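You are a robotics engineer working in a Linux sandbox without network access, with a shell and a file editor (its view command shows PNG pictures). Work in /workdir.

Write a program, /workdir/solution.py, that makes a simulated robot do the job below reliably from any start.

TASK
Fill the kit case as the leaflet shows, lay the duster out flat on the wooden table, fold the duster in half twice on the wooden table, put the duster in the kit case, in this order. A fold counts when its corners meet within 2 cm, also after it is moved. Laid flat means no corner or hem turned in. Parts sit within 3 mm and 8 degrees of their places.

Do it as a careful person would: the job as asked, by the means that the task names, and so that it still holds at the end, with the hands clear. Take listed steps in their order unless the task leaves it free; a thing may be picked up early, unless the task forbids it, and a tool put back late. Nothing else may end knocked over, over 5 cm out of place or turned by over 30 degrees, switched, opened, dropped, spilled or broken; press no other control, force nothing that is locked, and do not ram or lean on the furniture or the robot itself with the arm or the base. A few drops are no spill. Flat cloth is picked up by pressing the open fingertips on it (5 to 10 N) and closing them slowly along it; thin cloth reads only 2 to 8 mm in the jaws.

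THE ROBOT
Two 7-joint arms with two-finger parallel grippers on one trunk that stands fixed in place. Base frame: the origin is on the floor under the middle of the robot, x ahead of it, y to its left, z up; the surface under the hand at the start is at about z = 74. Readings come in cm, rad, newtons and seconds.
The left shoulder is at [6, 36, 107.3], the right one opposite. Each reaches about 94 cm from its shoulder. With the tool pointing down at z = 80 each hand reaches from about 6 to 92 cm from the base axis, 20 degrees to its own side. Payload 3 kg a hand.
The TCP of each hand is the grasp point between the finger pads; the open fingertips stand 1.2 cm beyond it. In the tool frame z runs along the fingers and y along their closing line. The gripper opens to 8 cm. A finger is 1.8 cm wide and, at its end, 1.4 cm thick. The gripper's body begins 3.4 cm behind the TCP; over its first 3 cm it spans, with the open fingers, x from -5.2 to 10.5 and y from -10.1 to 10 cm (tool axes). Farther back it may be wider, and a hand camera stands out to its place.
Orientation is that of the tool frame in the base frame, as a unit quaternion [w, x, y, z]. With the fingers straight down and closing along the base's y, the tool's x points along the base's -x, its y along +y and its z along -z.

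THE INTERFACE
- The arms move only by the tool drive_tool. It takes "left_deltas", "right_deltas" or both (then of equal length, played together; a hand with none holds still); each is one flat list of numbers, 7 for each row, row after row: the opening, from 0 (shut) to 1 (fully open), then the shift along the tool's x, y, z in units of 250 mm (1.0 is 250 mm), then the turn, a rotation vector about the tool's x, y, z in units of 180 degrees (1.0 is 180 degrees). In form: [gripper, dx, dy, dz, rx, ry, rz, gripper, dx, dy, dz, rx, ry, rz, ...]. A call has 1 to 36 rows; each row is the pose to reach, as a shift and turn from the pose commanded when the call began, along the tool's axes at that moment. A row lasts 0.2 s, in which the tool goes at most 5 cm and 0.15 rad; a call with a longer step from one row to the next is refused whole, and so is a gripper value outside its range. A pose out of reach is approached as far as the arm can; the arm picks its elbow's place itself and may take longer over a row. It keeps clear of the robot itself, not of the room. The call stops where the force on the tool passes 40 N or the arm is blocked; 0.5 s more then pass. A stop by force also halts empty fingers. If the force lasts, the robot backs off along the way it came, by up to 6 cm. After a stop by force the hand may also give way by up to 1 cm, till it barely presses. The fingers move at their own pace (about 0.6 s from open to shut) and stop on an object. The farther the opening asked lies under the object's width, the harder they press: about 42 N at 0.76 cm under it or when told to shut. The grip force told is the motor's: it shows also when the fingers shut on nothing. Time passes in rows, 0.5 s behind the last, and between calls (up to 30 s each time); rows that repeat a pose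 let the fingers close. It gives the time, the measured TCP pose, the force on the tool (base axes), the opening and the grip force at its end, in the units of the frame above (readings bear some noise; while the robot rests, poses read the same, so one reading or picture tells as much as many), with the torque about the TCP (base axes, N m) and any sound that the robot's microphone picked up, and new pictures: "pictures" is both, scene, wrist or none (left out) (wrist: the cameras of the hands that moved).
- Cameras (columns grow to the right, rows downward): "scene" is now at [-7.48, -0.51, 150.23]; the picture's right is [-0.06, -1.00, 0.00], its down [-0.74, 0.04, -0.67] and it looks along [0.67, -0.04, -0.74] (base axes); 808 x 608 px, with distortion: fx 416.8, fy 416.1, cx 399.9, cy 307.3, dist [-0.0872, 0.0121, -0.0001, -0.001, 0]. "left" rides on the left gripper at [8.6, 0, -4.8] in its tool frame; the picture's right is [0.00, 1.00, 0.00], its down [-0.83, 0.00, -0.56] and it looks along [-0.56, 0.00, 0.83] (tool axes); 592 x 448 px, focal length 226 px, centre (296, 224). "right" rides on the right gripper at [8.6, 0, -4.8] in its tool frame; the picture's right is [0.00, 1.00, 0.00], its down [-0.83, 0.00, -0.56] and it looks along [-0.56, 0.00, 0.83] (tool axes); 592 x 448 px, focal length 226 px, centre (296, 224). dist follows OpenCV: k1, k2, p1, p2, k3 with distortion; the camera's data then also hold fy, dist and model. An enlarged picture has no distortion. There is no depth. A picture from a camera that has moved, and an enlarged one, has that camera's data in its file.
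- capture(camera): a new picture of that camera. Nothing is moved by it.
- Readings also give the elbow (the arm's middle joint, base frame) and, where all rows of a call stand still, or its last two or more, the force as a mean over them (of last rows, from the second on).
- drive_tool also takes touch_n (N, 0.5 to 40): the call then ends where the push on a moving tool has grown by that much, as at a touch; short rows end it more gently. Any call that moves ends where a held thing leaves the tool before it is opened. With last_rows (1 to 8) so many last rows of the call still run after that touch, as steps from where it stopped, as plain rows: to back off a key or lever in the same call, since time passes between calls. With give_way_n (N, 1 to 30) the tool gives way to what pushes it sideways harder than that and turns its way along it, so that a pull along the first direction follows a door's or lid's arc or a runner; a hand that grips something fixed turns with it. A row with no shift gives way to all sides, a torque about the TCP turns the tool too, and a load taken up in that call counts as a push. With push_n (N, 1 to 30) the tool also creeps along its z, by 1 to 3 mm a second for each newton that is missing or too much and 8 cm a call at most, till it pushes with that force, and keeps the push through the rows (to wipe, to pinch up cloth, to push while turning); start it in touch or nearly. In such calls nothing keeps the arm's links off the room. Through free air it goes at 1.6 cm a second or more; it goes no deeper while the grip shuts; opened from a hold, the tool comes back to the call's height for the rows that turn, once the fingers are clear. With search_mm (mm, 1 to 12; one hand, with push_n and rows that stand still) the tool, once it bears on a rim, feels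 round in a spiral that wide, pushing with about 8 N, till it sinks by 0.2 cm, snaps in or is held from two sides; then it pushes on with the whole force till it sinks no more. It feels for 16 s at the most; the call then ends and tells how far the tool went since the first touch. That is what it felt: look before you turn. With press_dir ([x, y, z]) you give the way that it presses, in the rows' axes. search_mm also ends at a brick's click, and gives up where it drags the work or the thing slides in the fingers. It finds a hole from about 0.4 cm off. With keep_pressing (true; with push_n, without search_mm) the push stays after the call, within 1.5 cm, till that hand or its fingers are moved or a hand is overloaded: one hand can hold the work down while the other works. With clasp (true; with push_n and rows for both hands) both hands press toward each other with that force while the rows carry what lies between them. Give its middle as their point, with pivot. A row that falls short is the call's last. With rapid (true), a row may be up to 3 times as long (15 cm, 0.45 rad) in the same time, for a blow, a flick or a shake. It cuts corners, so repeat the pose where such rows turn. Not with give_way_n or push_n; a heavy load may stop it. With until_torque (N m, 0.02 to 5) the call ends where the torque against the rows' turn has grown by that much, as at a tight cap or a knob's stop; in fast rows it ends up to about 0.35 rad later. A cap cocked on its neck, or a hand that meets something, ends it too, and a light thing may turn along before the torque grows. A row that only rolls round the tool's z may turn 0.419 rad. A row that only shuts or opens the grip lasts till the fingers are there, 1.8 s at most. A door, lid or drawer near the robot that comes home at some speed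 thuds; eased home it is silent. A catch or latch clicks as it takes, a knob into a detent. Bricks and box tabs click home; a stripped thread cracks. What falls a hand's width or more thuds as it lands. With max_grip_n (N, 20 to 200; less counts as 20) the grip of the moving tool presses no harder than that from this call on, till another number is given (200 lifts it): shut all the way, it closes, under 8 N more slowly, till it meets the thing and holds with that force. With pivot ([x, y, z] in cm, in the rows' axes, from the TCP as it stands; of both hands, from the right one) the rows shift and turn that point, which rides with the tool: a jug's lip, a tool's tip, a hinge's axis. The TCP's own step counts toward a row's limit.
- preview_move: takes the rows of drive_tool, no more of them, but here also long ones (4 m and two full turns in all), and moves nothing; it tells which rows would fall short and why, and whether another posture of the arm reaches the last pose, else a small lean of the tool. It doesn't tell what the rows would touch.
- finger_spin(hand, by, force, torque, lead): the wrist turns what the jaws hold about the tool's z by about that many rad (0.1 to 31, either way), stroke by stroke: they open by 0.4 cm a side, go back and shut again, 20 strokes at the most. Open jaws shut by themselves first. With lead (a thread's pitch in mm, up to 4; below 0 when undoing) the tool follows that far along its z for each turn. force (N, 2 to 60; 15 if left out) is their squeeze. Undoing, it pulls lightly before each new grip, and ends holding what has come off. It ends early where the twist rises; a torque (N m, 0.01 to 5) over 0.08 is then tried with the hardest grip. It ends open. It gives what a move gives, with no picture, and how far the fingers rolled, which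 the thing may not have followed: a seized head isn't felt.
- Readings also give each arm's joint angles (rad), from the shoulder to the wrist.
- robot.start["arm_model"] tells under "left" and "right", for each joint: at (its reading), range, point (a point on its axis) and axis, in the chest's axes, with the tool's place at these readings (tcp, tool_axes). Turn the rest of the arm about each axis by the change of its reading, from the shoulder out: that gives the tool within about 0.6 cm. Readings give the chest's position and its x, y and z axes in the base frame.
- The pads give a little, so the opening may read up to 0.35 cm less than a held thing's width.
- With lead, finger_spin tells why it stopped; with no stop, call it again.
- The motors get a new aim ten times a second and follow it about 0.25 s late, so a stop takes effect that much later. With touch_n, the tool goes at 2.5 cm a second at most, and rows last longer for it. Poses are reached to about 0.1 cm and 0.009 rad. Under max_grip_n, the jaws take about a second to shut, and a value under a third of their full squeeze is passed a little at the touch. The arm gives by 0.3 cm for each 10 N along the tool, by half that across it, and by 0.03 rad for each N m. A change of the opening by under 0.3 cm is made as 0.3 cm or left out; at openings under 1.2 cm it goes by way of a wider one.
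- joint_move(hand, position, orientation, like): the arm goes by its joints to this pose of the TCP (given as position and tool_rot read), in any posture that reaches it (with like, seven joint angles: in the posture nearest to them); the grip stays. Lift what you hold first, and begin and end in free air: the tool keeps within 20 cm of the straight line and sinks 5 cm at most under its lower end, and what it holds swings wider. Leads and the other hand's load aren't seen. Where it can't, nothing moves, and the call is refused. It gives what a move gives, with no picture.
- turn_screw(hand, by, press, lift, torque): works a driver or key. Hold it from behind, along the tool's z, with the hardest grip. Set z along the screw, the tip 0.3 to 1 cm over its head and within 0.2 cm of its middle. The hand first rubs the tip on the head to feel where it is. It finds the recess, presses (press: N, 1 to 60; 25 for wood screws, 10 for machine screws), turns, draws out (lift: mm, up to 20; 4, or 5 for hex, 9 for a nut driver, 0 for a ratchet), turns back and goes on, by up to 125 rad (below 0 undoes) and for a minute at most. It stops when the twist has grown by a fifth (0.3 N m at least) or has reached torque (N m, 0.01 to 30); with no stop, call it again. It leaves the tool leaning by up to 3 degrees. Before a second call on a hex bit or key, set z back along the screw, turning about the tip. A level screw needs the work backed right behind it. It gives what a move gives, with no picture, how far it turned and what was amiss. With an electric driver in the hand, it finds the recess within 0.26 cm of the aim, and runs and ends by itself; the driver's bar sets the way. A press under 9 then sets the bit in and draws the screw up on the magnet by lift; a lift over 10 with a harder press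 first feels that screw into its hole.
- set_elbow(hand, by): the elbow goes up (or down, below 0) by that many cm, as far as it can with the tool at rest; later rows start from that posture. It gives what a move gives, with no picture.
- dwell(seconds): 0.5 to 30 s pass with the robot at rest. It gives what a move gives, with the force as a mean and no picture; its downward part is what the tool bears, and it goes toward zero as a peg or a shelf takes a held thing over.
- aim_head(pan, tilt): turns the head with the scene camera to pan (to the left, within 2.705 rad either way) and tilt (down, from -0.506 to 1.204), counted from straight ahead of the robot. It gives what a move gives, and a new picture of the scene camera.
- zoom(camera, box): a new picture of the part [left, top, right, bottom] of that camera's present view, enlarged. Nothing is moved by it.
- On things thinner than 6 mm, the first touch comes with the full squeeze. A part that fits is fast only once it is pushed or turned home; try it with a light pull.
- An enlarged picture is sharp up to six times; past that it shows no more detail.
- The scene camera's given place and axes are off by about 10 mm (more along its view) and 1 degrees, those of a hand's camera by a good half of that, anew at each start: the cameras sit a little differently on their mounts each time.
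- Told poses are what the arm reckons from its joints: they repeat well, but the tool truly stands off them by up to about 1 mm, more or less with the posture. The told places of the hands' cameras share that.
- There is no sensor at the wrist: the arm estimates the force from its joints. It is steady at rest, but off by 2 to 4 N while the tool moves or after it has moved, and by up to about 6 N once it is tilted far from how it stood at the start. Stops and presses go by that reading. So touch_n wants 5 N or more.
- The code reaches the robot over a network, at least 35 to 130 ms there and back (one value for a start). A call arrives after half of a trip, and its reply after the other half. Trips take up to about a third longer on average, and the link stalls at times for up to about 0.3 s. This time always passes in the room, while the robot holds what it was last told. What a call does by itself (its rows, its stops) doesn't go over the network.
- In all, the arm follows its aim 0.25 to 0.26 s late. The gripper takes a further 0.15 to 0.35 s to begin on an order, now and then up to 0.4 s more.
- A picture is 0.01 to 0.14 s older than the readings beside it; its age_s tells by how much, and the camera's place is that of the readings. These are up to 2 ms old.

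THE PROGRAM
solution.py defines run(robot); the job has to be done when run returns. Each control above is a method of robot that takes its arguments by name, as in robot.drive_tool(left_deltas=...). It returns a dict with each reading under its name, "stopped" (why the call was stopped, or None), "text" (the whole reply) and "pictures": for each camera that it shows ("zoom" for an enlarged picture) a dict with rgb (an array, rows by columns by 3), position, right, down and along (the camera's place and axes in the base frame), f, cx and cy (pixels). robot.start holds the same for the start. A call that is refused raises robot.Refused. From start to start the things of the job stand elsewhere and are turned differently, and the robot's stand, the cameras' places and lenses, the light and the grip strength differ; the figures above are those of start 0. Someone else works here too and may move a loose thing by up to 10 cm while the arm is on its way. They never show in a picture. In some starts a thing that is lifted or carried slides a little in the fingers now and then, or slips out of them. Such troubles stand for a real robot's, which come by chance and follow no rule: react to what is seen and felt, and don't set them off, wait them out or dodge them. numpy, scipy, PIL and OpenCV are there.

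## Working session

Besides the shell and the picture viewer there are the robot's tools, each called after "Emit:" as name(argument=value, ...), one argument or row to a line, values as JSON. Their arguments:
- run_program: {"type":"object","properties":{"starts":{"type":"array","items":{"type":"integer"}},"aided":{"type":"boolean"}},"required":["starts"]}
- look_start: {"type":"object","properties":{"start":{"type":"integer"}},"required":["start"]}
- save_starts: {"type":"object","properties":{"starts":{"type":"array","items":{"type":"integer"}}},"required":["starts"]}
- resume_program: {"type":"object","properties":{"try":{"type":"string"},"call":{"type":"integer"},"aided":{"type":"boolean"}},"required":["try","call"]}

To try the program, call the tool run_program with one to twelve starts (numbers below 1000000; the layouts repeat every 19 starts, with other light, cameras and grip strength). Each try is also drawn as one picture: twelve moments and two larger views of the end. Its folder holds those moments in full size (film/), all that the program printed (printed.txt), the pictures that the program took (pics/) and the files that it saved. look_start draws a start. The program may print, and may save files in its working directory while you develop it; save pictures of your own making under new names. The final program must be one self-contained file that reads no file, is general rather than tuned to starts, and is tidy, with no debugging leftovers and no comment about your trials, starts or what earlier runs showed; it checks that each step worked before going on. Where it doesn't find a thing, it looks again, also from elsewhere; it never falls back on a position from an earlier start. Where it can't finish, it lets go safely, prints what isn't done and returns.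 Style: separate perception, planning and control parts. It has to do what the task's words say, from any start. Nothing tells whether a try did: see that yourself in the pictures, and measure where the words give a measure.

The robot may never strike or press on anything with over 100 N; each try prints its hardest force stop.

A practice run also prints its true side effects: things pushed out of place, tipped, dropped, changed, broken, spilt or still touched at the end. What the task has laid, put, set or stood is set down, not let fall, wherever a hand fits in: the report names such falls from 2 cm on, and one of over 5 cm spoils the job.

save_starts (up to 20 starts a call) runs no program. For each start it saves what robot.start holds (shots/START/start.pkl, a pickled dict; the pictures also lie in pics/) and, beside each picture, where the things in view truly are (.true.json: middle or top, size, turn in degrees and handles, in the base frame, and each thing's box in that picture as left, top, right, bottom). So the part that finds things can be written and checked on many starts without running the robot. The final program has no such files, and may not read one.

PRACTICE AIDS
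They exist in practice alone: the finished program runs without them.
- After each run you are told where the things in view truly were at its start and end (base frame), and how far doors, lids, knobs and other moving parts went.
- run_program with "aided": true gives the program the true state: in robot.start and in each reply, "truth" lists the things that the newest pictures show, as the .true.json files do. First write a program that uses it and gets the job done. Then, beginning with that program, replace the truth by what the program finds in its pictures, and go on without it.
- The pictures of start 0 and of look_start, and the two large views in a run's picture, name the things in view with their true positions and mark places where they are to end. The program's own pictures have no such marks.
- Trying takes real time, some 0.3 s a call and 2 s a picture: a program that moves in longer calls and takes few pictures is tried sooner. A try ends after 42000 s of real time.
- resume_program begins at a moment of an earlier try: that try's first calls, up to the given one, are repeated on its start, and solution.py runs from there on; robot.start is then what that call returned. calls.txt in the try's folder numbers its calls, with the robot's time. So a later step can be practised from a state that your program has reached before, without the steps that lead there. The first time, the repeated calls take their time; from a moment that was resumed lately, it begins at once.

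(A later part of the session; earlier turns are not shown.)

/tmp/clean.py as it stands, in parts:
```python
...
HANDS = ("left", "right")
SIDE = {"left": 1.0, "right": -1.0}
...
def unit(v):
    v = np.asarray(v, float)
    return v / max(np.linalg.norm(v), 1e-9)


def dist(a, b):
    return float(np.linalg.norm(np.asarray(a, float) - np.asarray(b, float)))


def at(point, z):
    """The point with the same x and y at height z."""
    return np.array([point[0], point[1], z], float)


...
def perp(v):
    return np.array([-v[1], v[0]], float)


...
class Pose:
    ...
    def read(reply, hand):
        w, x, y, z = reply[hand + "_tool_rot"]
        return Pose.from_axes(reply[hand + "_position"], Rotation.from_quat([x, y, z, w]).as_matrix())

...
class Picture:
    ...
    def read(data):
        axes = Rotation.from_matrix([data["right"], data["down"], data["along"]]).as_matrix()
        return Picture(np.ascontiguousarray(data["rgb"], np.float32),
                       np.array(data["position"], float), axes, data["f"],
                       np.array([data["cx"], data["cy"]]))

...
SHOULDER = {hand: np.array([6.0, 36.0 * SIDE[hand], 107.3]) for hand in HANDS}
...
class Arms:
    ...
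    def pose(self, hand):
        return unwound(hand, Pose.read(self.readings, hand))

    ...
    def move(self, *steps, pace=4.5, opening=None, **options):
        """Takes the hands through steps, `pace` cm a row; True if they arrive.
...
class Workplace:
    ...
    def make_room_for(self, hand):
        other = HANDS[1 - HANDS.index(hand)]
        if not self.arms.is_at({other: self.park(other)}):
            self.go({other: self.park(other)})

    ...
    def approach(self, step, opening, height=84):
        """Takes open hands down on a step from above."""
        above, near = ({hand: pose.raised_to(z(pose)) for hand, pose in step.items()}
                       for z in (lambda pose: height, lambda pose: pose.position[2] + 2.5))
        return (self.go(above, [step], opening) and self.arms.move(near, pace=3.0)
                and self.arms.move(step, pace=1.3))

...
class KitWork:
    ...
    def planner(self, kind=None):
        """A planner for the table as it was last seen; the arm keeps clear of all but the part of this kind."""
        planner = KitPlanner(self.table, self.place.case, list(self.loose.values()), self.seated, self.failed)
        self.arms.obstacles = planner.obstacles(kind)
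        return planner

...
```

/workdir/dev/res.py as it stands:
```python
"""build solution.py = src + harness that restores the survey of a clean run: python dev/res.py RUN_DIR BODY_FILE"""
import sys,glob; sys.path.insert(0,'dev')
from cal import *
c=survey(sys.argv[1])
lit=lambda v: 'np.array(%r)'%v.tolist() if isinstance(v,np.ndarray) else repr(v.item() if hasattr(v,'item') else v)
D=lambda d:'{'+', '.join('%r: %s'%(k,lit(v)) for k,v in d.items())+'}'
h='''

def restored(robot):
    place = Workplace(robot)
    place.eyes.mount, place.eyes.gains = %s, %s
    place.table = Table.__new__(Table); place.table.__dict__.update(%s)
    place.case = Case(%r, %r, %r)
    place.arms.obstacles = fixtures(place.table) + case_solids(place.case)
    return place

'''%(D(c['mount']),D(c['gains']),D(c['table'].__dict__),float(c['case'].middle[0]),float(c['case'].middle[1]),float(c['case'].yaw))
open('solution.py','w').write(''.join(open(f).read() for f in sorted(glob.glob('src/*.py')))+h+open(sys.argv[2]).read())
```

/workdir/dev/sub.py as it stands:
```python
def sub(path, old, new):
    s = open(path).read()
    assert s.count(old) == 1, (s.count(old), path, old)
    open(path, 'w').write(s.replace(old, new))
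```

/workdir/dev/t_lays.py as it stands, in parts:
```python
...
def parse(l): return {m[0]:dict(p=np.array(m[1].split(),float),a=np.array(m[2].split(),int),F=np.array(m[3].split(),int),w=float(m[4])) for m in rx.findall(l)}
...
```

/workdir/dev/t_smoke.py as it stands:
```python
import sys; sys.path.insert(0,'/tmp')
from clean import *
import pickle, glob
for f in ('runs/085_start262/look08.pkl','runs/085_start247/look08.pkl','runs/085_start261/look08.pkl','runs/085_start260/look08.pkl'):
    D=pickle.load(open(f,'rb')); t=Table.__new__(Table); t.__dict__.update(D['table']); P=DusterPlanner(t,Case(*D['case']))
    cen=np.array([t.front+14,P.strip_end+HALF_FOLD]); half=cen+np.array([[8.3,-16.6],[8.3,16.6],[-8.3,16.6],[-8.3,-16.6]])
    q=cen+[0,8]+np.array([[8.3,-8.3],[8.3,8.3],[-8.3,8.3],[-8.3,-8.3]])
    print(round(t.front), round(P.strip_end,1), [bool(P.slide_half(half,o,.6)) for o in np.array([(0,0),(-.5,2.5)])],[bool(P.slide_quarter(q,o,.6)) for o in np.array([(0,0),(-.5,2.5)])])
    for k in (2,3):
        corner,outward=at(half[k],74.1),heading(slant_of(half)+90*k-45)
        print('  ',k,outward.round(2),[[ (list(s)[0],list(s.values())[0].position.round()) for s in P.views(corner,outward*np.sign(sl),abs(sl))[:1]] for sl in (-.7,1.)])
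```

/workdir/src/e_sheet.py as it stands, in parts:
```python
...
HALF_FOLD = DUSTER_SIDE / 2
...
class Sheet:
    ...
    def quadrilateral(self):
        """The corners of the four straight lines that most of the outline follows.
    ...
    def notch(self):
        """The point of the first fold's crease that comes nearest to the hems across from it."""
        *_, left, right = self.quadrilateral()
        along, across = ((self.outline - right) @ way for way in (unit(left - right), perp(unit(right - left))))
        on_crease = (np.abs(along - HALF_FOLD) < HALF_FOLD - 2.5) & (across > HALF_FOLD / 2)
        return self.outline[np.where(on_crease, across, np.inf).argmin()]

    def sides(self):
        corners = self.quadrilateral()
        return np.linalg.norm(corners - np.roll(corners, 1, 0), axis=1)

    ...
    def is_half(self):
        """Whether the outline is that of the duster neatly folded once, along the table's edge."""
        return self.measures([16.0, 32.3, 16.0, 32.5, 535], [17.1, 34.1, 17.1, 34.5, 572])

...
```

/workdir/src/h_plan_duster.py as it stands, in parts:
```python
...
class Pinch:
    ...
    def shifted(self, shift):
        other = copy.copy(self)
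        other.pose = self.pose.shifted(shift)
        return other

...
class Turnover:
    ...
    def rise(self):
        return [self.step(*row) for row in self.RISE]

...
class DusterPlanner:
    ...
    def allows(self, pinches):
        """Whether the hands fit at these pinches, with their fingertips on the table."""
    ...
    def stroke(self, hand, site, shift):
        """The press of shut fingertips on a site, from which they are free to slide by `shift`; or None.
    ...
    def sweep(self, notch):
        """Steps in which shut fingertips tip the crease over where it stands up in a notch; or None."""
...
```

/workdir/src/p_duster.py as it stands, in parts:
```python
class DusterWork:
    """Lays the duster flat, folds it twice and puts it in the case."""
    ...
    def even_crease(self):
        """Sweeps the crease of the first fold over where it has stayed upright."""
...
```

```bash
cd /workdir && cat src/p_duster.py
```

```text
class DusterWork:
    """Lays the duster flat, folds it twice and puts it in the case."""
    HOLDING = 0.08                   # the least opening that shows cloth between the pads
    PATIENCE = 12000                 # seconds after which the duster isn't begun anew
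    GRACE = 600                      # and how much longer laying it flat may go on

    def __init__(self, place):
        self.place, self.arms, self.eyes, self.table = place, place.arms, place.eyes, place.table
        self.planner = DusterPlanner(place.table, place.case)
        self.arms.obstacles = self.planner.obstacles
        self.seen_at = self.table.left - 26
        self.trailing = 0.0          # 1 if the far hem trailed when the duster was last laid, -1 if the near
        self.slack = 0.0             # how much of its length that lay had to leave in wrinkles
        self.side = None             # the side that the hem lay on by which it was last laid
        self.overhangs = False       # whether so much of it hangs over the table's edge that it may slide off
        self.folded = False          # whether it has been folded since it was last drawn out
        self.gathered = {}           # for each hand, how thick the cloth was that it last kneaded together

    # ---- looking

    def sheet_in(self, picture, z, counts=lambda places: True):
        """The outline at height z of that part of the duster which `counts`."""
        table = self.table
        plan = Plan(picture, (table.front - 5, table.right), (table.back, table.left), z, 0.125)
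        plan.seen &= counts(plan.places)
        on_case = np.all(np.abs(self.place.case.local(plan.places)) < CASE_HALF + 1, axis=-1)
        return Sheet(plan, np.where(on_case, 0.3, 0.2))

    def find_case(self):
        """Measures the case anew, since it may have been moved; False if it can't be seen."""
        place = self.place
        place.make_room_for("right")
        found = any(place.remeasure_case(picture, []) for picture in place.case_views())
        self.planner = DusterPlanner(self.table, place.case)
        self.arms.obstacles = self.planner.obstacles
        return found

    def take_view(self):
        """Takes a hand right above where the duster was seen, and the other aside; returns the first."""
        table = self.table
        hand = "left" if self.seen_at > self.planner.case_side else "right"
        view = pulled_into_reach(hand, Pose((table.front + 15, max(self.seen_at, table.right + 22), 116), 0, 20))
        aside = Pose((table.front + 4, np.clip(view.position[1] - 42, table.right + 20, -25), 110))
        step = {"left": view, "right": aside} if hand == "left" else {"left": self.place.park("left"), "right": view}
        if not self.place.go(step, opening=FULL_OPENING):
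            return None
        for tangled in filter(self.arms.is_tangled, HANDS):
            self.arms.untangle(tangled, step[tangled])
        return hand

    def look(self, z=TABLE_Z + 0.2):
        """The duster's outline at height z, seen from right above it."""
        elsewhere = [self.place.case.middle[1], self.planner.lane - 10, self.planner.lane + 30]
        for _ in range(8):
            hand = self.take_view()
            picture = hand and self.eyes.look(hand)
            sheet = picture and self.sheet_in(picture, z)
            if not (sheet and sheet.found):
                self.seen_at = elsewhere.pop() if elsewhere else self.seen_at
            elif abs(sheet.middle[1] - self.seen_at) > 12:
                self.seen_at = sheet.middle[1]
            else:
                outline = np.c_[sheet.outline, np.full(len(sheet.outline), z)]
                closer = self.sheet_in(self.eyes.enlarge(hand, picture, outline, 2.0), z)
                self.overhangs = np.sum(sheet.outline[:, 0] < self.table.front + 0.3) * OUTLINE_STEP > 12
                return closer if closer.found else sheet
        raise Unfinished("the duster can't be found")

    def see_stack(self, corner, outward, slope):
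        """The layers at a corner of the folded duster in a slanting view, or None."""
        for step in self.planner.views(corner, outward * np.sign(slope), abs(slope))[:3]:
            (hand,) = step
            self.place.make_room_for(hand)
            if self.place.go(step, opening=FULL_OPENING):
                picture = self.eyes.enlarge(hand, self.eyes.look(hand), corner[None] - at(outward * 4, 0), 8.0)
                stack = Stack(picture, corner, outward)
                if stack.found:
                    return stack
        return None

    def gap(self, sheet, k, floor=TABLE_Z):
        """How far the duster's own corners are seen to lie apart at the k-th corner of its outline.

        One that stands up seems to reach farther when it is seen across the duster than from outside.
        """
        corners = sheet.quadrilateral()
        corner, outward = at(corners[k], floor + 0.1), heading(slant_of(corners) + 90 * k - 45)
        outside, across = (self.see_stack(corner, outward, slope) for slope in (-0.7, 1.0))
        spread = outside.spread() if outside else 0.0
        height = (spread + across.outermost[0] - outside.outermost[0]) / 1.7 if outside and across else 0.0
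        return max(spread, height - 0.2)

    def is_folded_once(self, sheet):
        return sheet.is_half() and all(self.gap(sheet, k) < 1.9 for k in (2, 3))

    def is_folded_twice(self, sheet):
        return sheet.is_quarter(0.4) and self.gap(sheet, 2) < 1.9

    # ---- taking and letting go

    def holds(self, hand):
        return self.arms.opening[hand] == 0 and self.arms.width(hand) > self.HOLDING

    def knead(self, pinches, shares, more=0.0):
        """Presses the fingertips on the cloth, and moves them along it through these shares of their opening."""
        now = self.arms.poses(pinches)
        rows = [{hand: pose.shifted(pose.axes[:, 1] * 0.03 * (k % 2)) for hand, pose in now.items()}
                for k in range(len(shares))]
        openings = [{hand: pinch.opening * share for hand, pinch in pinches.items()} for share in shares]
        push = max(6.0, *(pinch.push for pinch in pinches.values())) + more
        if not self.arms.press(rows, openings, push, max_grip_n=30):
            self.arms.send([self.arms.poses(pinches)], openings[-1:])

    def sweep_shut(self, hands):
        """Lowers the open fingertips till they touch, and closes them without pressing."""
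        for hand in hands:
            self.arms.shift([hand], UP * -1.1, pace=0.12, touch_n=5)
        self.arms.jaws(hands, 0.0, 4, max_grip_n=200)

    def pinch(self, pinches, more=0.0):
        """Pinches the cloth, with so much `more` pressure; False if the hands can't get there."""
        start = {hand: pose.shifted(UP * 0.55) for hand, pose in poses_of(pinches).items()}
        if not self.place.approach(start, {hand: pinch.opening for hand, pinch in pinches.items()}):
            self.planner.refused += poses_of(pinches).items()
            return False
        pressed = {hand: pinch for hand, pinch in pinches.items() if pinch.push or more}
        if pressed:
            self.knead(pressed, (1, 1, 1, 1, 0.85, 0.7, 0.55, 0.4, 0.2, 0, 0), more)
            self.gathered.update({hand: self.arms.width(hand) for hand in pressed})
        swept = [hand for hand in pinches if hand not in pressed]
        if swept:
            self.sweep_shut(swept)
        self.arms.shift(pinches, UP * 0.6, max_grip_n=200)
        return True

    def take(self, pinches):
        """Pinches up the cloth, once more with a hand that comes up empty; True if all hands hold it."""
        if len(pinches) == 1 and not any(map(self.holds, HANDS)):
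            self.place.make_room_for(*pinches)
        if self.pinch(pinches):
            empty = {hand: pinch for hand, pinch in pinches.items() if not self.holds(hand)}
            if not empty or (self.pinch(empty, 3.0) and all(self.holds(hand) for hand in pinches)):
                self.planner.refused = []
                return True
        self.set_down()
        return False

    def release(self, hands, opening=7.0):
        self.arms.jaws(hands, opening)
        self.arms.rise(hands, 82, pace=2.5)

    def carry(self, steps, pace):
        """Takes the duster through steps; if that fails, sets it down."""
        if all(map(self.holds, steps[0])) and self.arms.move(*steps, pace=pace) and all(map(self.holds, steps[-1])):
            return True
        self.set_down()
        return False

    def set_down(self):
        """Lets the duster go on the table: where it is, if it has hardly left it, else on a free spot."""
        arms, holding = self.arms, [hand for hand in HANDS if self.holds(hand)]
        spot, poses = np.array([self.table.front + 18, self.planner.lane + 5]), arms.poses(holding)
        if holding and not self.overhangs and all(
                pose.position[2] < 83 and self.table.holds(pose.position, 2)
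                and pose.position[1] > self.planner.case_side + 3 for pose in poses.values()):
            arms.move(landed(poses), pace=2.0)
        elif len(holding) == 2:
            pair = Pair(poses)
            arms.move(*pair.swing(spot, 92, 92), pair.step(spot, PINCH_Z + 1.5), pace=2.5)
        elif holding:
            self.place.make_room_for(*holding)
            arms.rise(holding, 100)
            arms.move(*({hand: leaned_into_reach(hand, Pose(at(spot, z), WRIST_MIDDLE[hand])) for hand in holding}
                        for z in (105, PINCH_Z + 3)), pace=2.5)
        self.release(HANDS)
        self.seen_at = spot[1]

    # ---- laying flat

    def drag_out(self, sheet, tips):
        """Hangs the duster from the first tip in reach and draws it along the table.

        Returns where that tip ends, if the duster was drawn out in full.
        """
        if self.folded:              # farther in, the fingers get the top layer alone
            tips = [tip.shifted(tip.inward * 3.5) for tip in tips]
        for hand, tip in itertools.product(HANDS, tips):
            pinches = cheapest(self.planner.pinches(hand, sheet, tip))
            if pinches:
                break
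        else:
            raise Unfinished("the duster lies out of reach")
        steps = self.planner.drag(hand)
        up = leaned_into_reach(hand, pinches[0].pose.raised_to(92 if hand == "left" else 112))
        if not (self.take({hand: pinches[0]}) and self.carry([{hand: up}], 3.5) and self.carry(steps[:1], 3.5)
                and self.carry(steps[1:], 2.5)):
            return None
        head = self.arms.pose(hand).position[:2]
        self.release([hand], 4.0)
        self.seen_at, self.trailing, self.side, self.folded = head[1] - 18, 0.0, None, False
        return head if hand == "left" else None

    def seek_tip(self, hand, expected):
        """The pinch for a tip that may have moved from the expected one; None if the hand can't get there."""
        pose = expected.pose
        site, view = pose.position[:2], pose.shifted(at(heading(pose.yaw) * -3, 0)).raised_to(87)
        if not self.place.go({hand: view}, opening=FULL_OPENING):
            return None
        sheet = self.sheet_in(self.eyes.look(hand), TABLE_Z + 0.2,
                              lambda places: np.linalg.norm(places - site, axis=-1) < 18)
        tips = sheet.found and cheapest((dist(tip.place, site) + tip.angle / 10, tip)
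                                        for tip in sheet.tips if dist(tip.place, site) < 13)
        choices = self.planner.pinches(hand, sheet, tips[0], 2.5) if tips else [(0, expected)]
        for pinch in cheapest((cost + abs(wrap(pinch.pose.yaw - pose.yaw)) / 25, pinch) for cost, pinch in choices
                              if abs(wrap(pinch.pose.yaw - pose.yaw)) < 90):
            if self.arms.can_follow([{hand: pinch.pose.raised_to(84)}, {hand: pinch.pose.shifted(UP * 0.55)}]):
                return pinch
        return None

    def take_in_turn(self, plan):
        """Takes the far tip, swings it aside till the other hand has room, and takes the near tip."""
        far, near, first = plan.far, plan.near, plan.pinches[plan.far]
        if not (self.take({far: first}) and self.carry([{far: first.pose.shifted(UP * 4)}], 3.5)):
            return False
        for held in plan.holds:
            if not self.carry([{far: held[far]}], 3.5):
                return False
            second = self.seek_tip(near, plan.pinches[near])
            if second:
                plan.held = {**held, near: second.pose}
                return self.take({near: second})
        self.set_down()
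        return False

    def spread(self, plan):
        arms = self.arms
        if (self.take_in_turn(plan) if plan.in_turn else self.take(plan.pinches)) and self.carry(plan.lift(), 3.5):
            arms.move(plan.stretched(), pace=0.4, touch_n=6)
            if self.carry(plan.lay(Pair(arms.poses()).span - 0.9), 2.0):
                self.release(HANDS)
                self.seen_at, self.trailing, self.slack = plan.lane, -plan.way, plan.slack

    def likely_hems(self, sheet, turn_over):
        """The pairs of tips to lay the duster by, the best first.

        What is turned in at a hem stays so while that hem is held. So the hems take turns, and the
        nearly open duster is turned the same way from one lay to the next: each of them gets to trail.
        The table's edge wipes its underside alone. Laid by its near hem, it comes to lie the other face up.
        """
        costs = {0: 0.0, 1: 0.2, -1: 0.2, 2: 0.6 if sheet.area < 900 else 3.0}
        if self.side is not None:
            costs[2 if self.side == 2 else 0] += 3.0
        if self.side in (1, -1) and sheet.area > 900:
            costs[-self.side] += 1.0
        if turn_over:
            costs[2] = -2.0
        rated = [(cost + costs[side_of(a, b)], (a, b)) for cost, a, b in hems(sheet) if cost < 1.2]
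        return cheapest(choice for choice in rated if choice[0] < 2.2)

    def lay_by_hem(self, sheet, turn_over):
        """Lays the duster by its likeliest hem, after sliding that within good reach; False if there is none."""
        for tips in self.likely_hems(sheet, turn_over)[:4]:
            strokes = self.planner.fetches(sheet, tips)
            if strokes is None:
                continue
            for hand, press, shift in filter(None, strokes):
                self.stroke({hand: press}, {hand: shift})
            if any(strokes):
                sheet = self.look()
                tips = [sheet.tip_near(tip.place + (stroke[2][:2] if stroke else 0))
                        for tip, stroke in zip(tips, strokes)]
            plan = dist(*(tip.place for tip in tips)) > 15 and (
                self.planner.spread(sheet, *tips, True, 0.0) or self.planner.spread(sheet, *tips, True))
            if plan:
                self.spread(plan)
                self.side = side_of(*tips)
            return True
        return False

    def stroke(self, presses, shifts, turn=0.0):
        """Presses fingertips on the cloth, and slides and turns them with it."""
        if len(presses) == 1:
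            self.place.make_room_for(*presses)
        start = {hand: pose.shifted(UP * 0.45) for hand, pose in poses_of(presses).items()}
        openings = {hand: press.opening for hand, press in presses.items()}
        if self.place.approach(start, openings, 81):
            now, longest = self.arms.poses(presses), max(map(np.linalg.norm, shifts.values()))
            shares = np.r_[np.zeros(6), np.linspace(0, 1, min(3 + int(max(longest / 0.7, abs(turn) / 2)), 29)), 1]
            rows = [{hand: pose.shifted(shifts[hand] * share).turned(UP, turn * share) for hand, pose in now.items()}
                    for share in shares]
            self.arms.press(rows, [openings] * len(rows), max(press.push for press in presses.values()))
            self.arms.rise(presses, 81, pace=2.0)

    def smooth(self, sheet):
        """Draws the corners of a nearly flat duster out, two at a time."""
        for presses, shifts in self.planner.smoothing(sheet):
            self.stroke(presses, shifts)
        self.trailing = 0.0

    def open_kite(self, sheet, head):
        """Lays the duster by the tip that it was drawn out by, and a point of its flank; False if it can't."""
        tip = sheet.tip_near(head)
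        plan = self.planner.spread(sheet, tip, kite_flank(sheet, tip), False)
        if plan:
            self.spread(plan)
        return bool(plan)

    def is_slack(self, sheet, before):
        """Whether smoothing is worth while, after it gave these areas."""
        least = min(before[-1] + 15, 1060) if before else 930 - 30 * self.slack
        return len(before) < 2 and sheet.area > least and sheet.bluntness() < 2.2

    def lay_flat(self):
        """Draws the duster out, lays it by its hems and smooths it; returns the plan for its first fold."""
        head, best, idle, near, smoothed, may_turn = None, 700.0, 3, 0, [], True
        while self.arms.readings["time"] < self.PATIENCE + self.GRACE:
            sheet = self.look()
            near += sheet.area > 1030
            if sheet.area > 1060 and sheet.shortfall() < np.interp(near, (0, 6, 30), (0.5, 0.65, 0.85)):
                plan = self.planner.first_fold(sheet.quadrilateral(), self.trailing)
                if plan:
                    return plan
            if self.is_slack(sheet, smoothed):
                self.smooth(sheet)
                smoothed.append(sheet.area)
                continue
            best, idle = (sheet.area, 0) if sheet.area > best + 40 else (best, idle + 1)
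            smoothed, self.slack = [], 0.0
            if head is not None:
                laid = self.open_kite(sheet, head)
            elif may_turn and idle >= 4 and sheet.area > 1030:
                laid, best, may_turn = self.lay_by_hem(sheet, True), 0.0, False
            else:
                laid = sheet.area > 300 and idle < (5 if sheet.area > 800 else 3) and self.lay_by_hem(sheet, False)
            tips = likely_corners(sheet)[:4] + [sheet.tip_at(sheet.outline[:, 0].argmin())]
            if head is not None:
                tips.sort(key=lambda tip: -dist(tip.place, head))
            head = None
            if not laid:
                head, best, may_turn = self.drag_out(sheet, tips), 0.0, True
        raise Unfinished("the duster won't lie flat and neat")

    # ---- folding

    def slide_to_edge(self, sheet, plan_slide, offset):
        """Draws the folded duster along the table till a corner overhangs; returns its corners then, or None."""
        for leeway in (0.6, 0.6, 0.8, 1.2):
            corners = sheet.folded_corners()
            slide = plan_slide(corners, offset, leeway)
            if not slide:
                return corners if slide is None else None
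            self.stroke(*slide)
            sheet = self.look()
        return None

    def take_at_edge(self, is_neat, plan_slide, take):
        """Slides the duster to the table's edge if it is neatly folded, and takes it; returns the plan, or None."""
        for attempt, offset in enumerate(np.array([(0, 0), (-0.5, 2.5)])):
            sheet = self.look()
            corners = self.slide_to_edge(sheet, plan_slide, offset) if attempt or is_neat(sheet) else None
            plan = None if corners is None else take(corners)
            if plan or corners is None:
                return plan
        return None

    def scoop(self, plan):
        """Closes the jaws on an overhanging corner; False if the hand can't get there."""
        arms, (above, *way) = self.arms, plan.way_in()
        self.place.make_room_for(plan.hand)
        if not (self.place.go(above, opening=FULL_OPENING) and arms.can_reach(way)):
            return False
        if arms.move(way[0], pace=0.5, touch_n=10) and arms.move(*way[1:], pace=0.7):
            arms.play(plan.closing())
            return True
        arms.move(way[0], above, pace=1.5)
        return False

    def grips(self, hand, layers):
        """Whether so many layers of cloth lie flat between the pads."""
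        return abs(self.arms.width(hand) - 0.05 - 0.0975 * layers) < 0.06

    def take_middle(self, plan):
        """Pinches both ends of the middle line, and once more where the cloth comes up in more than one ridge."""
        if not self.take(plan.pinches):
            return False
        crooked = {hand: pinch for hand, pinch in plan.pinches.items() if self.gathered[hand] > 0.325}
        if not crooked:
            return True
        self.knead(crooked, (0, 0, 0, 0, 0.2, 0.4, 0.55, 0.7, 0.85, 1, 1.1, 1.1))
        return self.take({hand: pinch.shifted(at(heading(pinch.pose.yaw) * -0.5, 0))
                          for hand, pinch in crooked.items()})

    def first_fold(self, plan):
        """Lays the flat duster down doubled, and pushes its crease over."""
        self.trailing, self.side, self.folded = 0.0, None, True
        if self.take_middle(plan) and self.carry(plan.lift(), 2.2) and self.carry(plan.lay(), 1.6):
            self.arms.play(plan.push_over())
            self.seen_at = plan.centre[1]
            self.even_crease()

    def even_crease(self):
        """Sweeps the crease of the first fold over where it has stayed upright."""
        for _ in range(2):
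            sheet = self.look()
            steps = 500 < sheet.area < 560 and not sheet.is_half() and self.planner.sweep(sheet.notch())
            if not steps:
                return
            self.place.make_room_for(*steps[0])
            if self.place.approach(steps[0], 0.0, 81):
                self.arms.move(*steps[1:], pace=0.5)
                self.arms.rise(steps[0], 81, pace=2.0)

    def take_end(self, corners):
        """Takes the right end of the duster, folded once, in both hands; returns the plan for it, or None."""
        plan = next((plan for plan in self.planner.turnovers(corners) if self.scoop(plan.scoop)), None)
        if plan is None:
            return None
        if self.grips("left", 2) and any(self.pinch({"right": plan.pinch}, more) and self.holds("right")
                                         for more in (0, 3)):
            return plan
        self.release(["right"])
        self.arms.play(plan.scoop.undoing())
        return None

    def aim(self, plan):
        """Looks where the end that stays lies now; False if it isn't there."""
        end = np.array([at(corner - plan.along * back, TABLE_Z) for corner in (plan.near, plan.far) for back in (0, 8)])
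        sheet = self.sheet_in(self.eyes.enlarge("left", self.eyes.look("left"), end, 4.0), TABLE_Z + 0.3,
                              lambda places: (plan.near - places) @ plan.along < 9)
        if not sheet.found:
            return False
        _, far, near, _ = sheet.quadrilateral()
        if dist(near, plan.near) > 5 or abs(dist(near, far) - HALF_FOLD) > 2:
            return False
        plan.aim_at(near, near + unit(far - near) * HALF_FOLD)
        return True

    def second_fold(self):
        """Carries one end of the duster, folded once, over on to the other; True if it gets there."""
        plan = self.take_at_edge(self.is_folded_once, self.planner.slide_half, self.take_end)
        if not (plan and self.carry(plan.rise(), 1.6)):
            return False
        if not self.aim(plan):
            self.set_down()
            return False
        if not self.carry(plan.fall(), 1.2):
            return False
        self.arms.play(plan.letting_go("right"))
        self.place.make_room_for("left")
        self.arms.play(plan.letting_go("left"))
        self.seen_at = plan.near[1] - 9
        return True

    # ---- putting it away

    def take_corners(self, corners):
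        """Takes the duster, folded twice, by its four corners; returns the plan for it, or None."""
        self.find_case()
        plan = next(filter(self.scoop, self.planner.scoops(corners)), None)
        if plan is None or self.grips("right", 4):
            return plan
        self.arms.play(plan.undoing())
        return None

    def stow(self):
        """Lays the folded duster in the tray; True if it gets there."""
        plan = self.take_at_edge(self.is_folded_twice, self.planner.slide_quarter, self.take_corners)
        if plan is None:
            return False
        over, *lay = self.planner.stow(plan)
        if not (self.carry(plan.lift() + [over], 2.0) and self.carry(lay, 1.4)):
            return False
        return self.arms.play(self.planner.leave(plan))

    def is_stowed(self):
        self.find_case()
        self.seen_at = self.place.case.middle[1]
        sheet = self.look(TRAY_Z + 0.4)
        return self.planner.is_stowed(sheet) and self.gap(sheet, 2, TRAY_Z) < 2.2

    def run(self):
        """Goes through the steps, and begins anew from the flat duster where one of them goes wrong."""
        while self.arms.readings["time"] < self.PATIENCE:
            self.find_case()
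            self.first_fold(self.lay_flat())
            if self.second_fold() and self.stow() and self.is_stowed():
                return
        raise Unfinished("the duster doesn't lie in the case with its corners together")
```

```bash
cd /workdir && sed -n 108,135p src/e_sheet.py && sed -n 425,505p src/h_plan_duster.py
```

```text
                                (q[4:] - angles) / 20],
                [*offsets, *angles], loss="soft_l1", f_scale=0.2).x
            offsets, angles = fit[:4], fit[4:]
        return np.array([np.linalg.solve(heading(angles[[k - 1, k]]).T, offsets[[k - 1, k]])
                         for k in range(4)])

    def folded_corners(self):
        """The corners of the folded duster. The near ones are reckoned from the far, since they may droop."""
        corners = self.quadrilateral()
        for far, near in ((0, 3), (1, 2)):
            corners[near] = corners[far] + unit(corners[near] - corners[far]) * HALF_FOLD
        return corners

    def notch(self):
        """The point of the first fold's crease that comes nearest to the hems across from it."""
        *_, left, right = self.quadrilateral()
        along, across = ((self.outline - right) @ way for way in (unit(left - right), perp(unit(right - left))))
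        on_crease = (np.abs(along - HALF_FOLD) < HALF_FOLD - 2.5) & (across > HALF_FOLD / 2)
        return self.outline[np.where(on_crease, across, np.inf).argmin()]

    def sides(self):
        corners = self.quadrilateral()
        return np.linalg.norm(corners - np.roll(corners, 1, 0), axis=1)

    def bluntness(self):
        """How far the outline keeps away from a corner of its four sides, at its worst."""
        return float(-self.depth(self.quadrilateral()).min())

                    return chosen
        return None

    def stroke(self, hand, site, shift):
        """The press of shut fingertips on a site, from which they are free to slide by `shift`; or None.

        They stand as upright as they can, since near the shoulder a leaning hand judders on the table.
        """
        for pitches, yaws in itertools.product(((0, 8, -8), (16, -16)), ((0, 180), (30, -30, 60, -60, 90, -90))):
            choice = self.easiest(hand, (Pinch(site, yaw, pitch, 0.0, 6.0) for yaw in yaws for pitch in pitches), shift)
            if choice:
                return choice[1]
        return None

    def smoothing(self, sheet):
        """(presses, shifts) that draw the corners of a nearly flat duster out square, two at a time."""
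        corners = sheet.quadrilateral()
        middle = corners.mean(0)
        turn = np.mean([wrap(bearing(corner - middle) - 45, 90) for corner in corners])
        spokes = heading(turn - 45 + 90 * np.arange(4)).T
        tips = np.array([max(corner, sheet.outline[(sheet.outline @ spoke).argmax()], key=spoke.dot)
                         for corner, spoke in zip(corners, spokes)])
        square = spokes * (DUSTER_SIDE + 0.4) / np.sqrt(2)
        back = self.table.clear_to(middle[1] - 19, middle[1] + 19)
        middle[0] = min(max(middle[0], self.table.front + 1 + square[:, 0].max()), back - 1.5 - square[:, 0].max())
        shifts, strokes = middle + square - tips, []
        for way, ends in sorted(((1, [1, 0]), (-1, [2, 3])), key=lambda hem: hem[0] * shifts[hem[1], 0].sum()):
            ends = dict(zip(HANDS, ends))
            pulls = {hand: np.array([way * max(way * shifts[k, 0], 0), shifts[k, 1], 0]) for hand, k in ends.items()}
            presses = {hand: self.stroke(hand, tips[k] - spokes[k] * 2.7, pulls[hand]) for hand, k in ends.items()}
            if all(presses.values()) and self.allows(presses):
                strokes.append((presses, pulls))
        return strokes

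    # ---- folding

    def first_fold(self, corners, trailing):
        """The plan for the flat duster with these corners, or None.

        The middle line is measured from the hem that trailed, since that one lies without slack.
        """
        ends = {}
        for hand, far, near in (("right", *corners[[0, 3]]), ("left", *corners[[1, 2]])):
            slack = np.clip(DUSTER_SIDE - dist(far, near), 0, 1.2)
            ends[hand] = (far + near) / 2 + unit(near - far) * trailing * slack / 2
        across = unit(ends["left"] - ends["right"])
        choices = {hand: self.easiest(hand, (Pinch(end - SIDE[hand] * across * 1.3, bearing(-SIDE[hand] * across),
                                                   pitch, Fold.OPENING) for pitch in (0, 8, 14)))
                   for hand, end in ends.items()}
        pinches = {hand: choice[1] for hand, choice in choices.items() if choice}
        if len(pinches) < 2 or not self.allows(pinches):
            return None
        for x, y in itertools.product((14, 12.5, 16), (0, 3, -3, 6)):
            plan = Fold(pinches, self.table.front, np.array([self.table.front + x, self.strip_end + HALF_FOLD + y]))
            if plan.pair.can_turn(plan.centre) and all(
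                    is_free(self.obstacles, step, 3.0) for step in plan.lift()[-2:] + plan.lay()):
                return plan
        return None

    def sweep(self, notch):
        """Steps in which shut fingertips tip the crease over where it stands up in a notch; or None."""
        for hand in sorted(HANDS, key=lambda hand: dist(SHOULDER[hand][:2], notch)):
            press = self.stroke(hand, notch, np.zeros(3))
            if press:
                return [{hand: press.pose.shifted([x, 0, up])}
                        for x, up in ((-4, 1.8), (-0.8, 1.7), (0.2, 1.1), (0.7, 0.15))]
        return None

    def slide(self, corners, k, goal, slant, sites, opening, leeway):
        """(presses, shifts, turn) that slide the folded duster till its k-th corner is at `goal`, with this slant.

        None if it lies so within `leeway`, and nothing if the hands can't press on their `sites`.
        """
        turn = slant - slant_of(corners)
        if np.all(np.abs([*(goal - corners[k]), turn]) < leeway * np.array([1, 3.5, 6])):
            return None
        shifts = {hand: at(goal + about(UP, turn)[:2, :2] @ (site - corners[k]) - site, 0)
                  for hand, site in sites.items()}
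        choices = {hand: self.easiest(hand, (Pinch(site, slant - turn, pitch, opening) for pitch in (0, 8, -8)),
                                      shifts[hand]) for hand, site in sites.items()}
        return ({hand: choice[1] for hand, choice in choices.items()}, shifts, turn) if all(choices.values()) else ()
```

```bash
cd /workdir && cat > /tmp/ed.py <<'EOF'
exec(open('dev/sub.py').read())
sub('src/e_sheet.py', '''    def notch(self):
        """The point of the first fold's crease that comes nearest to the hems across from it."""
        *_, left, right = self.quadrilateral()
        along, across = ((self.outline - right) @ way for way in (unit(left - right), perp(unit(right - left))))
        on_crease = (np.abs(along - HALF_FOLD) < HALF_FOLD - 2.5) & (across > HALF_FOLD / 2)
        return self.outline[np.where(on_crease, across, np.inf).argmin()]

''', '')
sub('src/h_plan_duster.py', '''    def sweep(self, notch):
        """Steps in which shut fingertips tip the crease over where it stands up in a notch; or None."""
        for hand in sorted(HANDS, key=lambda hand: dist(SHOULDER[hand][:2], notch)):
            press = self.stroke(hand, notch, np.zeros(3))
            if press:
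                return [{hand: press.pose.shifted([x, 0, up])}
                        for x, up in ((-4, 1.8), (-0.8, 1.7), (0.2, 1.1), (0.7, 0.15))]
        return None
''', '''    def tautening(self, sheet):
        """(presses, shifts) that draw the ends of the first fold's crease apart; or None."""
        *_, left, right = sheet.quadrilateral()
        along = unit(left - right)
        back = -perp(along)
        presses, shifts = {}, {}
        for hand in HANDS:
            outward = SIDE[hand] * along
            end = sheet.outline[(sheet.outline @ (back + outward)).argmax()]
            shifts[hand] = at(outward, 0)
            presses[hand] = self.stroke(hand, end - back * 1.5 - outward * 1.8, shifts[hand])
        return (presses, shifts) if all(presses.values()) and self.allows(presses) else None
''')
sub('src/p_duster.py', '''        """Sweeps the crease of the first fold over where it has stayed upright."""
        for _ in range(2):
            sheet = self.look()
            steps = 500 < sheet.area < 560 and not sheet.is_half() and self.planner.sweep(sheet.notch())
            if not steps:
                return
            self.place.make_room_for(*steps[0])
            if self.place.approach(steps[0], 0.0, 81):
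                self.arms.move(*steps[1:], pace=0.5)
                self.arms.rise(steps[0], 81, pace=2.0)
''', '''        """Draws the crease of the first fold taut if a part of it has stayed upright."""
        sheet = self.look()
        strokes = 500 < sheet.area < 560 and not sheet.is_half() and self.planner.tautening(sheet)
        if strokes:
            self.stroke(*strokes)
''')
EOF
python /tmp/ed.py && cat src/*.py > solution.py && cp solution.py /tmp/clean.py && awk 'length>120' solution.py | head; python -m pyflakes solution.py 2>&1 | head; wc -l solution.py
cat > dev/r_notch2.py <<'EOF'
def run(robot):
    place = restored(robot)
    work = DusterWork(place)
    work.seen_at, work.folded = 1.0, True
    look, gap = work.look, work.gap
    def logged(*a):
        sheet = look(*a)
        print("LOOK", round(place.arms.readings["time"]), round(sheet.area), np.round(sheet.sides(), 1), sheet.is_half(), np.round(sheet.middle), flush=True)
        return sheet
    work.look = logged
    work.even_crease()
    work.look()
EOF
python dev/res.py runs/089_start410 dev/r_notch2.py
```

```text
python3.13: No module named pyflakes
2926 solution.py
```

Emit:
resume_program(
  try="089_start410",
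  call=335,
)

```text
start 410: the program ran to its end; ended at 609 s after 15 calls; force stops 0; side effects: none; picture: runs/095_start410/film.png
truly, at the start (base frame, cm): contact fluid bottle middle [50.0, -56.3, 78.3], turned -64.0 degrees; swab tube middle [40.6, -53.7, 78.3], turned 161.0 degrees; polish tin middle [63.2, -63.5, 76.8], turned -124.0 degrees; dust brush middle [66.8, -57.5, 77.8], turned -114.0 degrees; cleaning cartridge middle [79.5, -50.5, 77.3], turned -37.0 degrees; duster middle [67.7, 25.0, 76.2], its own corners [[64.9, 20.2, 74.1], [55.4, 24.3, 74.1], [70.9, 22.7, 79.2], [75.3, 18.9, 74.1]], 23% lying open; wooden table top [70.0, -11.5, 74.0], turned 90.0 degrees; kit case top [50.7, -39.0, 74.4], turned 90.0 degrees; kit case middle [55.0, -39.0, 76.0], turned -90.0 degrees; leaflet middle [88.3, -10.4, 87.3], turned -82.0 degrees
truly, at the end (base frame, cm): contact fluid bottle middle [66.2, -30.9, 79.7], turned -63.0 degrees; swab tube middle [66.1, -35.0, 79.7], turned -138.0 degrees; polish tin middle [66.2, -39.4, 78.2], turned 26.0 degrees; dust brush middle [66.1, -43.6, 79.2], turned 36.0 degrees; cleaning cartridge middle [66.2, -47.6, 78.7], turned 0.0 degrees; duster middle [49.7, 0.8, 74.2], its own corners [[43.2, -16.9, 74.2], [43.0, -16.0, 74.2], [40.6, 17.3, 74.4], [40.7, 16.7, 74.1]], 51% lying open; wooden table top [70.0, -11.5, 74.0], turned 90.0 degrees; kit case top [50.7, -39.0, 74.4], turned 90.0 degrees; kit case middle [55.0, -39.1, 76.0], turned -90.0 degrees
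LOOK 594 532 [14.5 33.  16.9 34.2] False [49.  1.]
LOOK 609 563 [16.3 33.7 16.5 33.9] True [50.  1.]
```

```bash
cd /workdir && cat src/*.py > /tmp/clean.py && cp /tmp/clean.py old/solution_096_full.py && sed -e 's/    PATIENCE = 12000                 #/    PATIENCE = 4500                  #/' -e 's/    GRACE = 600                      #/    GRACE = 400                      #/' /tmp/clean.py > solution.py && diff /tmp/clean.py solution.py; python -c "import ast;ast.parse(open('solution.py').read())" && timeout 100 python dev/t_smoke.py 2>&1 | tail -5
```

```text
2434,2435c2434,2435
<     PATIENCE = 12000                 # seconds after which the duster isn't begun anew
<     GRACE = 600                      # and how much longer laying it flat may go on
---
>     PATIENCE = 4500                  # seconds after which the duster isn't begun anew
>     GRACE = 400                      # and how much longer laying it flat may go on
   2 [-0.71  0.71] [[('left', array([42., 28., 91.]))], [('right', array([53., 16., 88.]))]]
   3 [-0.71 -0.71] [[('right', array([ 42., -14.,  91.]))], [('left', array([53., -3., 88.]))]]
30 -16.0 [True, True] [True, True]
   2 [-0.71  0.71] [[('right', array([33., 25., 91.]))], [('right', array([43., 10., 88.]))]]
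   3 [-0.71 -0.71] [[('left', array([ 33., -24.,  91.]))], [('left', array([43., -9., 88.]))]]
```

Emit:
run_program(
  starts=[412,413,414],
  aided=false,
)

```text
start 412: the program ran to its end; ended at 2521 s after 1560 calls; force stops 4, the hardest at 56 N; side effects: none; picture: runs/096_start412/film.png
truly, at the start (base frame, cm): contact fluid bottle middle [56.4, -69.9, 78.3], turned -35.0 degrees; swab tube middle [41.7, -74.0, 78.3], turned 39.0 degrees; polish tin middle [66.4, -69.8, 76.8], turned 5.0 degrees; dust brush middle [45.2, -65.8, 77.8], turned -61.0 degrees; cleaning cartridge middle [70.7, -58.3, 77.3], turned -166.0 degrees; duster middle [56.8, 15.5, 76.3], its own corners [[53.4, 10.6, 74.1], [46.2, 12.2, 74.1], [60.5, 14.7, 79.9], [65.8, 11.9, 74.1]], 20% lying open; wooden table top [65.0, -21.5, 74.0], turned 90.0 degrees; kit case top [45.7, -49.0, 74.4], turned 90.0 degrees; kit case middle [50.0, -49.0, 76.0], turned -90.0 degrees
truly, at the end (base frame, cm): contact fluid bottle middle [61.2, -40.9, 79.7], turned 85.0 degrees; swab tube middle [61.3, -45.0, 79.7], turned -140.0 degrees; polish tin middle [61.4, -49.4, 78.2], turned 156.0 degrees; dust brush middle [61.4, -53.6, 79.2], turned -30.0 degrees; cleaning cartridge middle [61.5, -57.5, 78.7], turned -180.0 degrees; duster middle [45.5, -48.7, 74.8], its own corners [[38.2, -41.4, 76.3], [38.4, -40.5, 75.4], [38.0, -40.7, 75.4], [38.2, -40.8, 75.2]], 25% lying open; wooden table top [65.0, -21.5, 74.0], turned 90.0 degrees; kit case top [45.8, -49.2, 74.4], turned 90.0 degrees; kit case middle [50.1, -49.1, 76.0], turned -90.0 degrees; grey supply plug middle [51.0, 45.9, 74.6], turned -180.0 degrees; red phono plug middle [46.0, 59.0, 74.6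], turned -180.0 degrees

start 413: the program ran to its end; ended at 1019 s after 619 calls; force stops 0; side effects: none; picture: runs/096_start413/film.png
truly, at the start (base frame, cm): contact fluid bottle middle [83.8, -41.7, 78.3], turned 93.0 degrees; swab tube middle [48.1, -47.8, 78.3], turned 87.0 degrees; polish tin middle [65.6, -52.8, 76.8], turned 132.0 degrees; dust brush middle [57.9, -48.3, 77.8], turned -52.0 degrees; cleaning cartridge middle [80.8, -54.2, 77.3], turned 18.0 degrees; duster middle [68.2, 31.0, 76.3], its own corners [[67.5, 25.0, 74.1], [57.5, 28.9, 74.1], [72.6, 31.2, 80.1], [73.7, 23.8, 74.1]], 21% lying open; wooden table top [75.0, -1.5, 74.0], turned 90.0 degrees; kit case top [55.7, -29.0, 74.4], turned 90.0 degrees; kit case middle [60.0, -29.0, 76.0], turned -90.0 degrees
truly, at the end (base frame, cm): contact fluid bottle middle [71.3, -20.8, 79.7], turned 124.0 degrees; swab tube middle [71.3, -24.9, 79.7], turned -123.0 degrees; polish tin middle [71.3, -29.3, 78.2], turned -79.0 degrees; dust brush middle [71.4, -33.6, 79.2], turned 97.0 degrees; cleaning cartridge middle [71.4, -37.5, 78.7], turned -180.0 degrees; duster middle [55.5, -28.5, 74.8], its own corners [[47.9, -20.7, 74.7], [48.8, -20.8, 75.8], [48.6, -20.0, 75.4], [48.1, -21.0, 74.9]], 26% lying open; wooden table top [75.0, -1.5, 74.0], turned 90.0 degrees; kit case top [55.8, -29.1, 74.4], turned 90.0 degrees; kit case middle [60.1, -29.1, 76.0], turned -90.0 degrees; leaflet middle [90.4, -14.9, 87.3], turned -95.0 degrees

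start 414: the program ran to its end; ended at 1432 s after 808 calls; force stops 3, the hardest at 60 N; side effects: none; picture: runs/096_start414/film.png
truly, at the start (base frame, cm): contact fluid bottle middle [69.9, -41.8, 78.3], turned 125.0 degrees; swab tube middle [64.2, -39.6, 78.3], turned 54.0 degrees; polish tin middle [51.5, -57.0, 76.8], turned -15.0 degrees; dust brush middle [43.1, -51.0, 77.8], turned -65.0 degrees; cleaning cartridge middle [33.4, -51.1, 77.3], turned -24.0 degrees; duster middle [54.4, 27.2, 76.1], its own corners [[51.0, 23.1, 74.1], [42.4, 29.6, 74.1], [59.0, 24.9, 78.6], [62.6, 19.3, 74.1]], 23% lying open; wooden table top [60.0, -6.5, 74.0], turned 90.0 degrees; kit case top [40.7, -34.0, 74.4], turned 90.0 degrees; leaflet middle [75.6, -5.7, 87.3], turned -80.0 degrees; kit case middle [45.0, -34.0, 76.0], turned -90.0 degrees
truly, at the end (base frame, cm): contact fluid bottle middle [56.8, -26.3, 79.7], turned 93.0 degrees; swab tube middle [56.7, -30.5, 79.7], turned 82.0 degrees; polish tin middle [56.6, -34.9, 78.2], turned 164.0 degrees; dust brush middle [56.5, -39.1, 79.2], turned -37.0 degrees; cleaning cartridge middle [56.4, -43.0, 78.7], turned -1.0 degrees; duster middle [40.6, -33.7, 74.8], its own corners [[33.7, -25.4, 75.3], [34.2, -25.3, 75.9], [33.8, -25.3, 76.1], [34.6, -27.1, 74.5]], 27% lying open; wooden table top [60.0, -6.5, 74.0], turned 90.0 degrees; kit case top [41.1, -34.2, 74.4], turned 89.0 degrees; kit case middle [45.4, -34.3, 76.0], turned -91.0 degrees; grey supply plug middle [46.0, 60.9, 74.6], turned -180.0 degrees
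```

```bash
cd /workdir && for s in 412 413 414; do echo == $s; cat runs/096_start$s/printed.txt | tail -5; done; python - <<'EOF'
import numpy as np, itertools
C={412:[[38.2, -41.4, 76.3], [38.4, -40.5, 75.4], [38.0, -40.7, 75.4], [38.2, -40.8, 75.2]],
413:[[47.9, -20.7, 74.7], [48.8, -20.8, 75.8], [48.6, -20.0, 75.4], [48.1, -21.0, 74.9]],
414:[[33.7, -25.4, 75.3], [34.2, -25.3, 75.9], [33.8, -25.3, 76.1], [34.6, -27.1, 74.5]]}
for s,c in C.items():
    c=np.array(c); print(s,[(i,j,round(float(np.linalg.norm(c[i]-c[j])),2),round(float(np.linalg.norm((c[i]-c[j])[:2])),2)) for i,j in itertools.combinations(range(4),2)])
EOF
```

```text
== 412
== 413
== 414
412 [(0, 1, 1.29, 0.92), (0, 2, 1.16, 0.73), (0, 3, 1.25, 0.6), (1, 2, 0.45, 0.45), (1, 3, 0.41, 0.36), (2, 3, 0.3, 0.22)]
413 [(0, 1, 1.42, 0.91), (0, 2, 1.21, 0.99), (0, 3, 0.41, 0.36), (1, 2, 0.92, 0.82), (1, 3, 1.16, 0.73), (2, 3, 1.22, 1.12)]
414 [(0, 1, 0.79, 0.51), (0, 2, 0.81, 0.14), (0, 3, 2.08, 1.92), (1, 2, 0.45, 0.4), (1, 3, 2.32, 1.84), (2, 3, 2.54, 1.97)]
```

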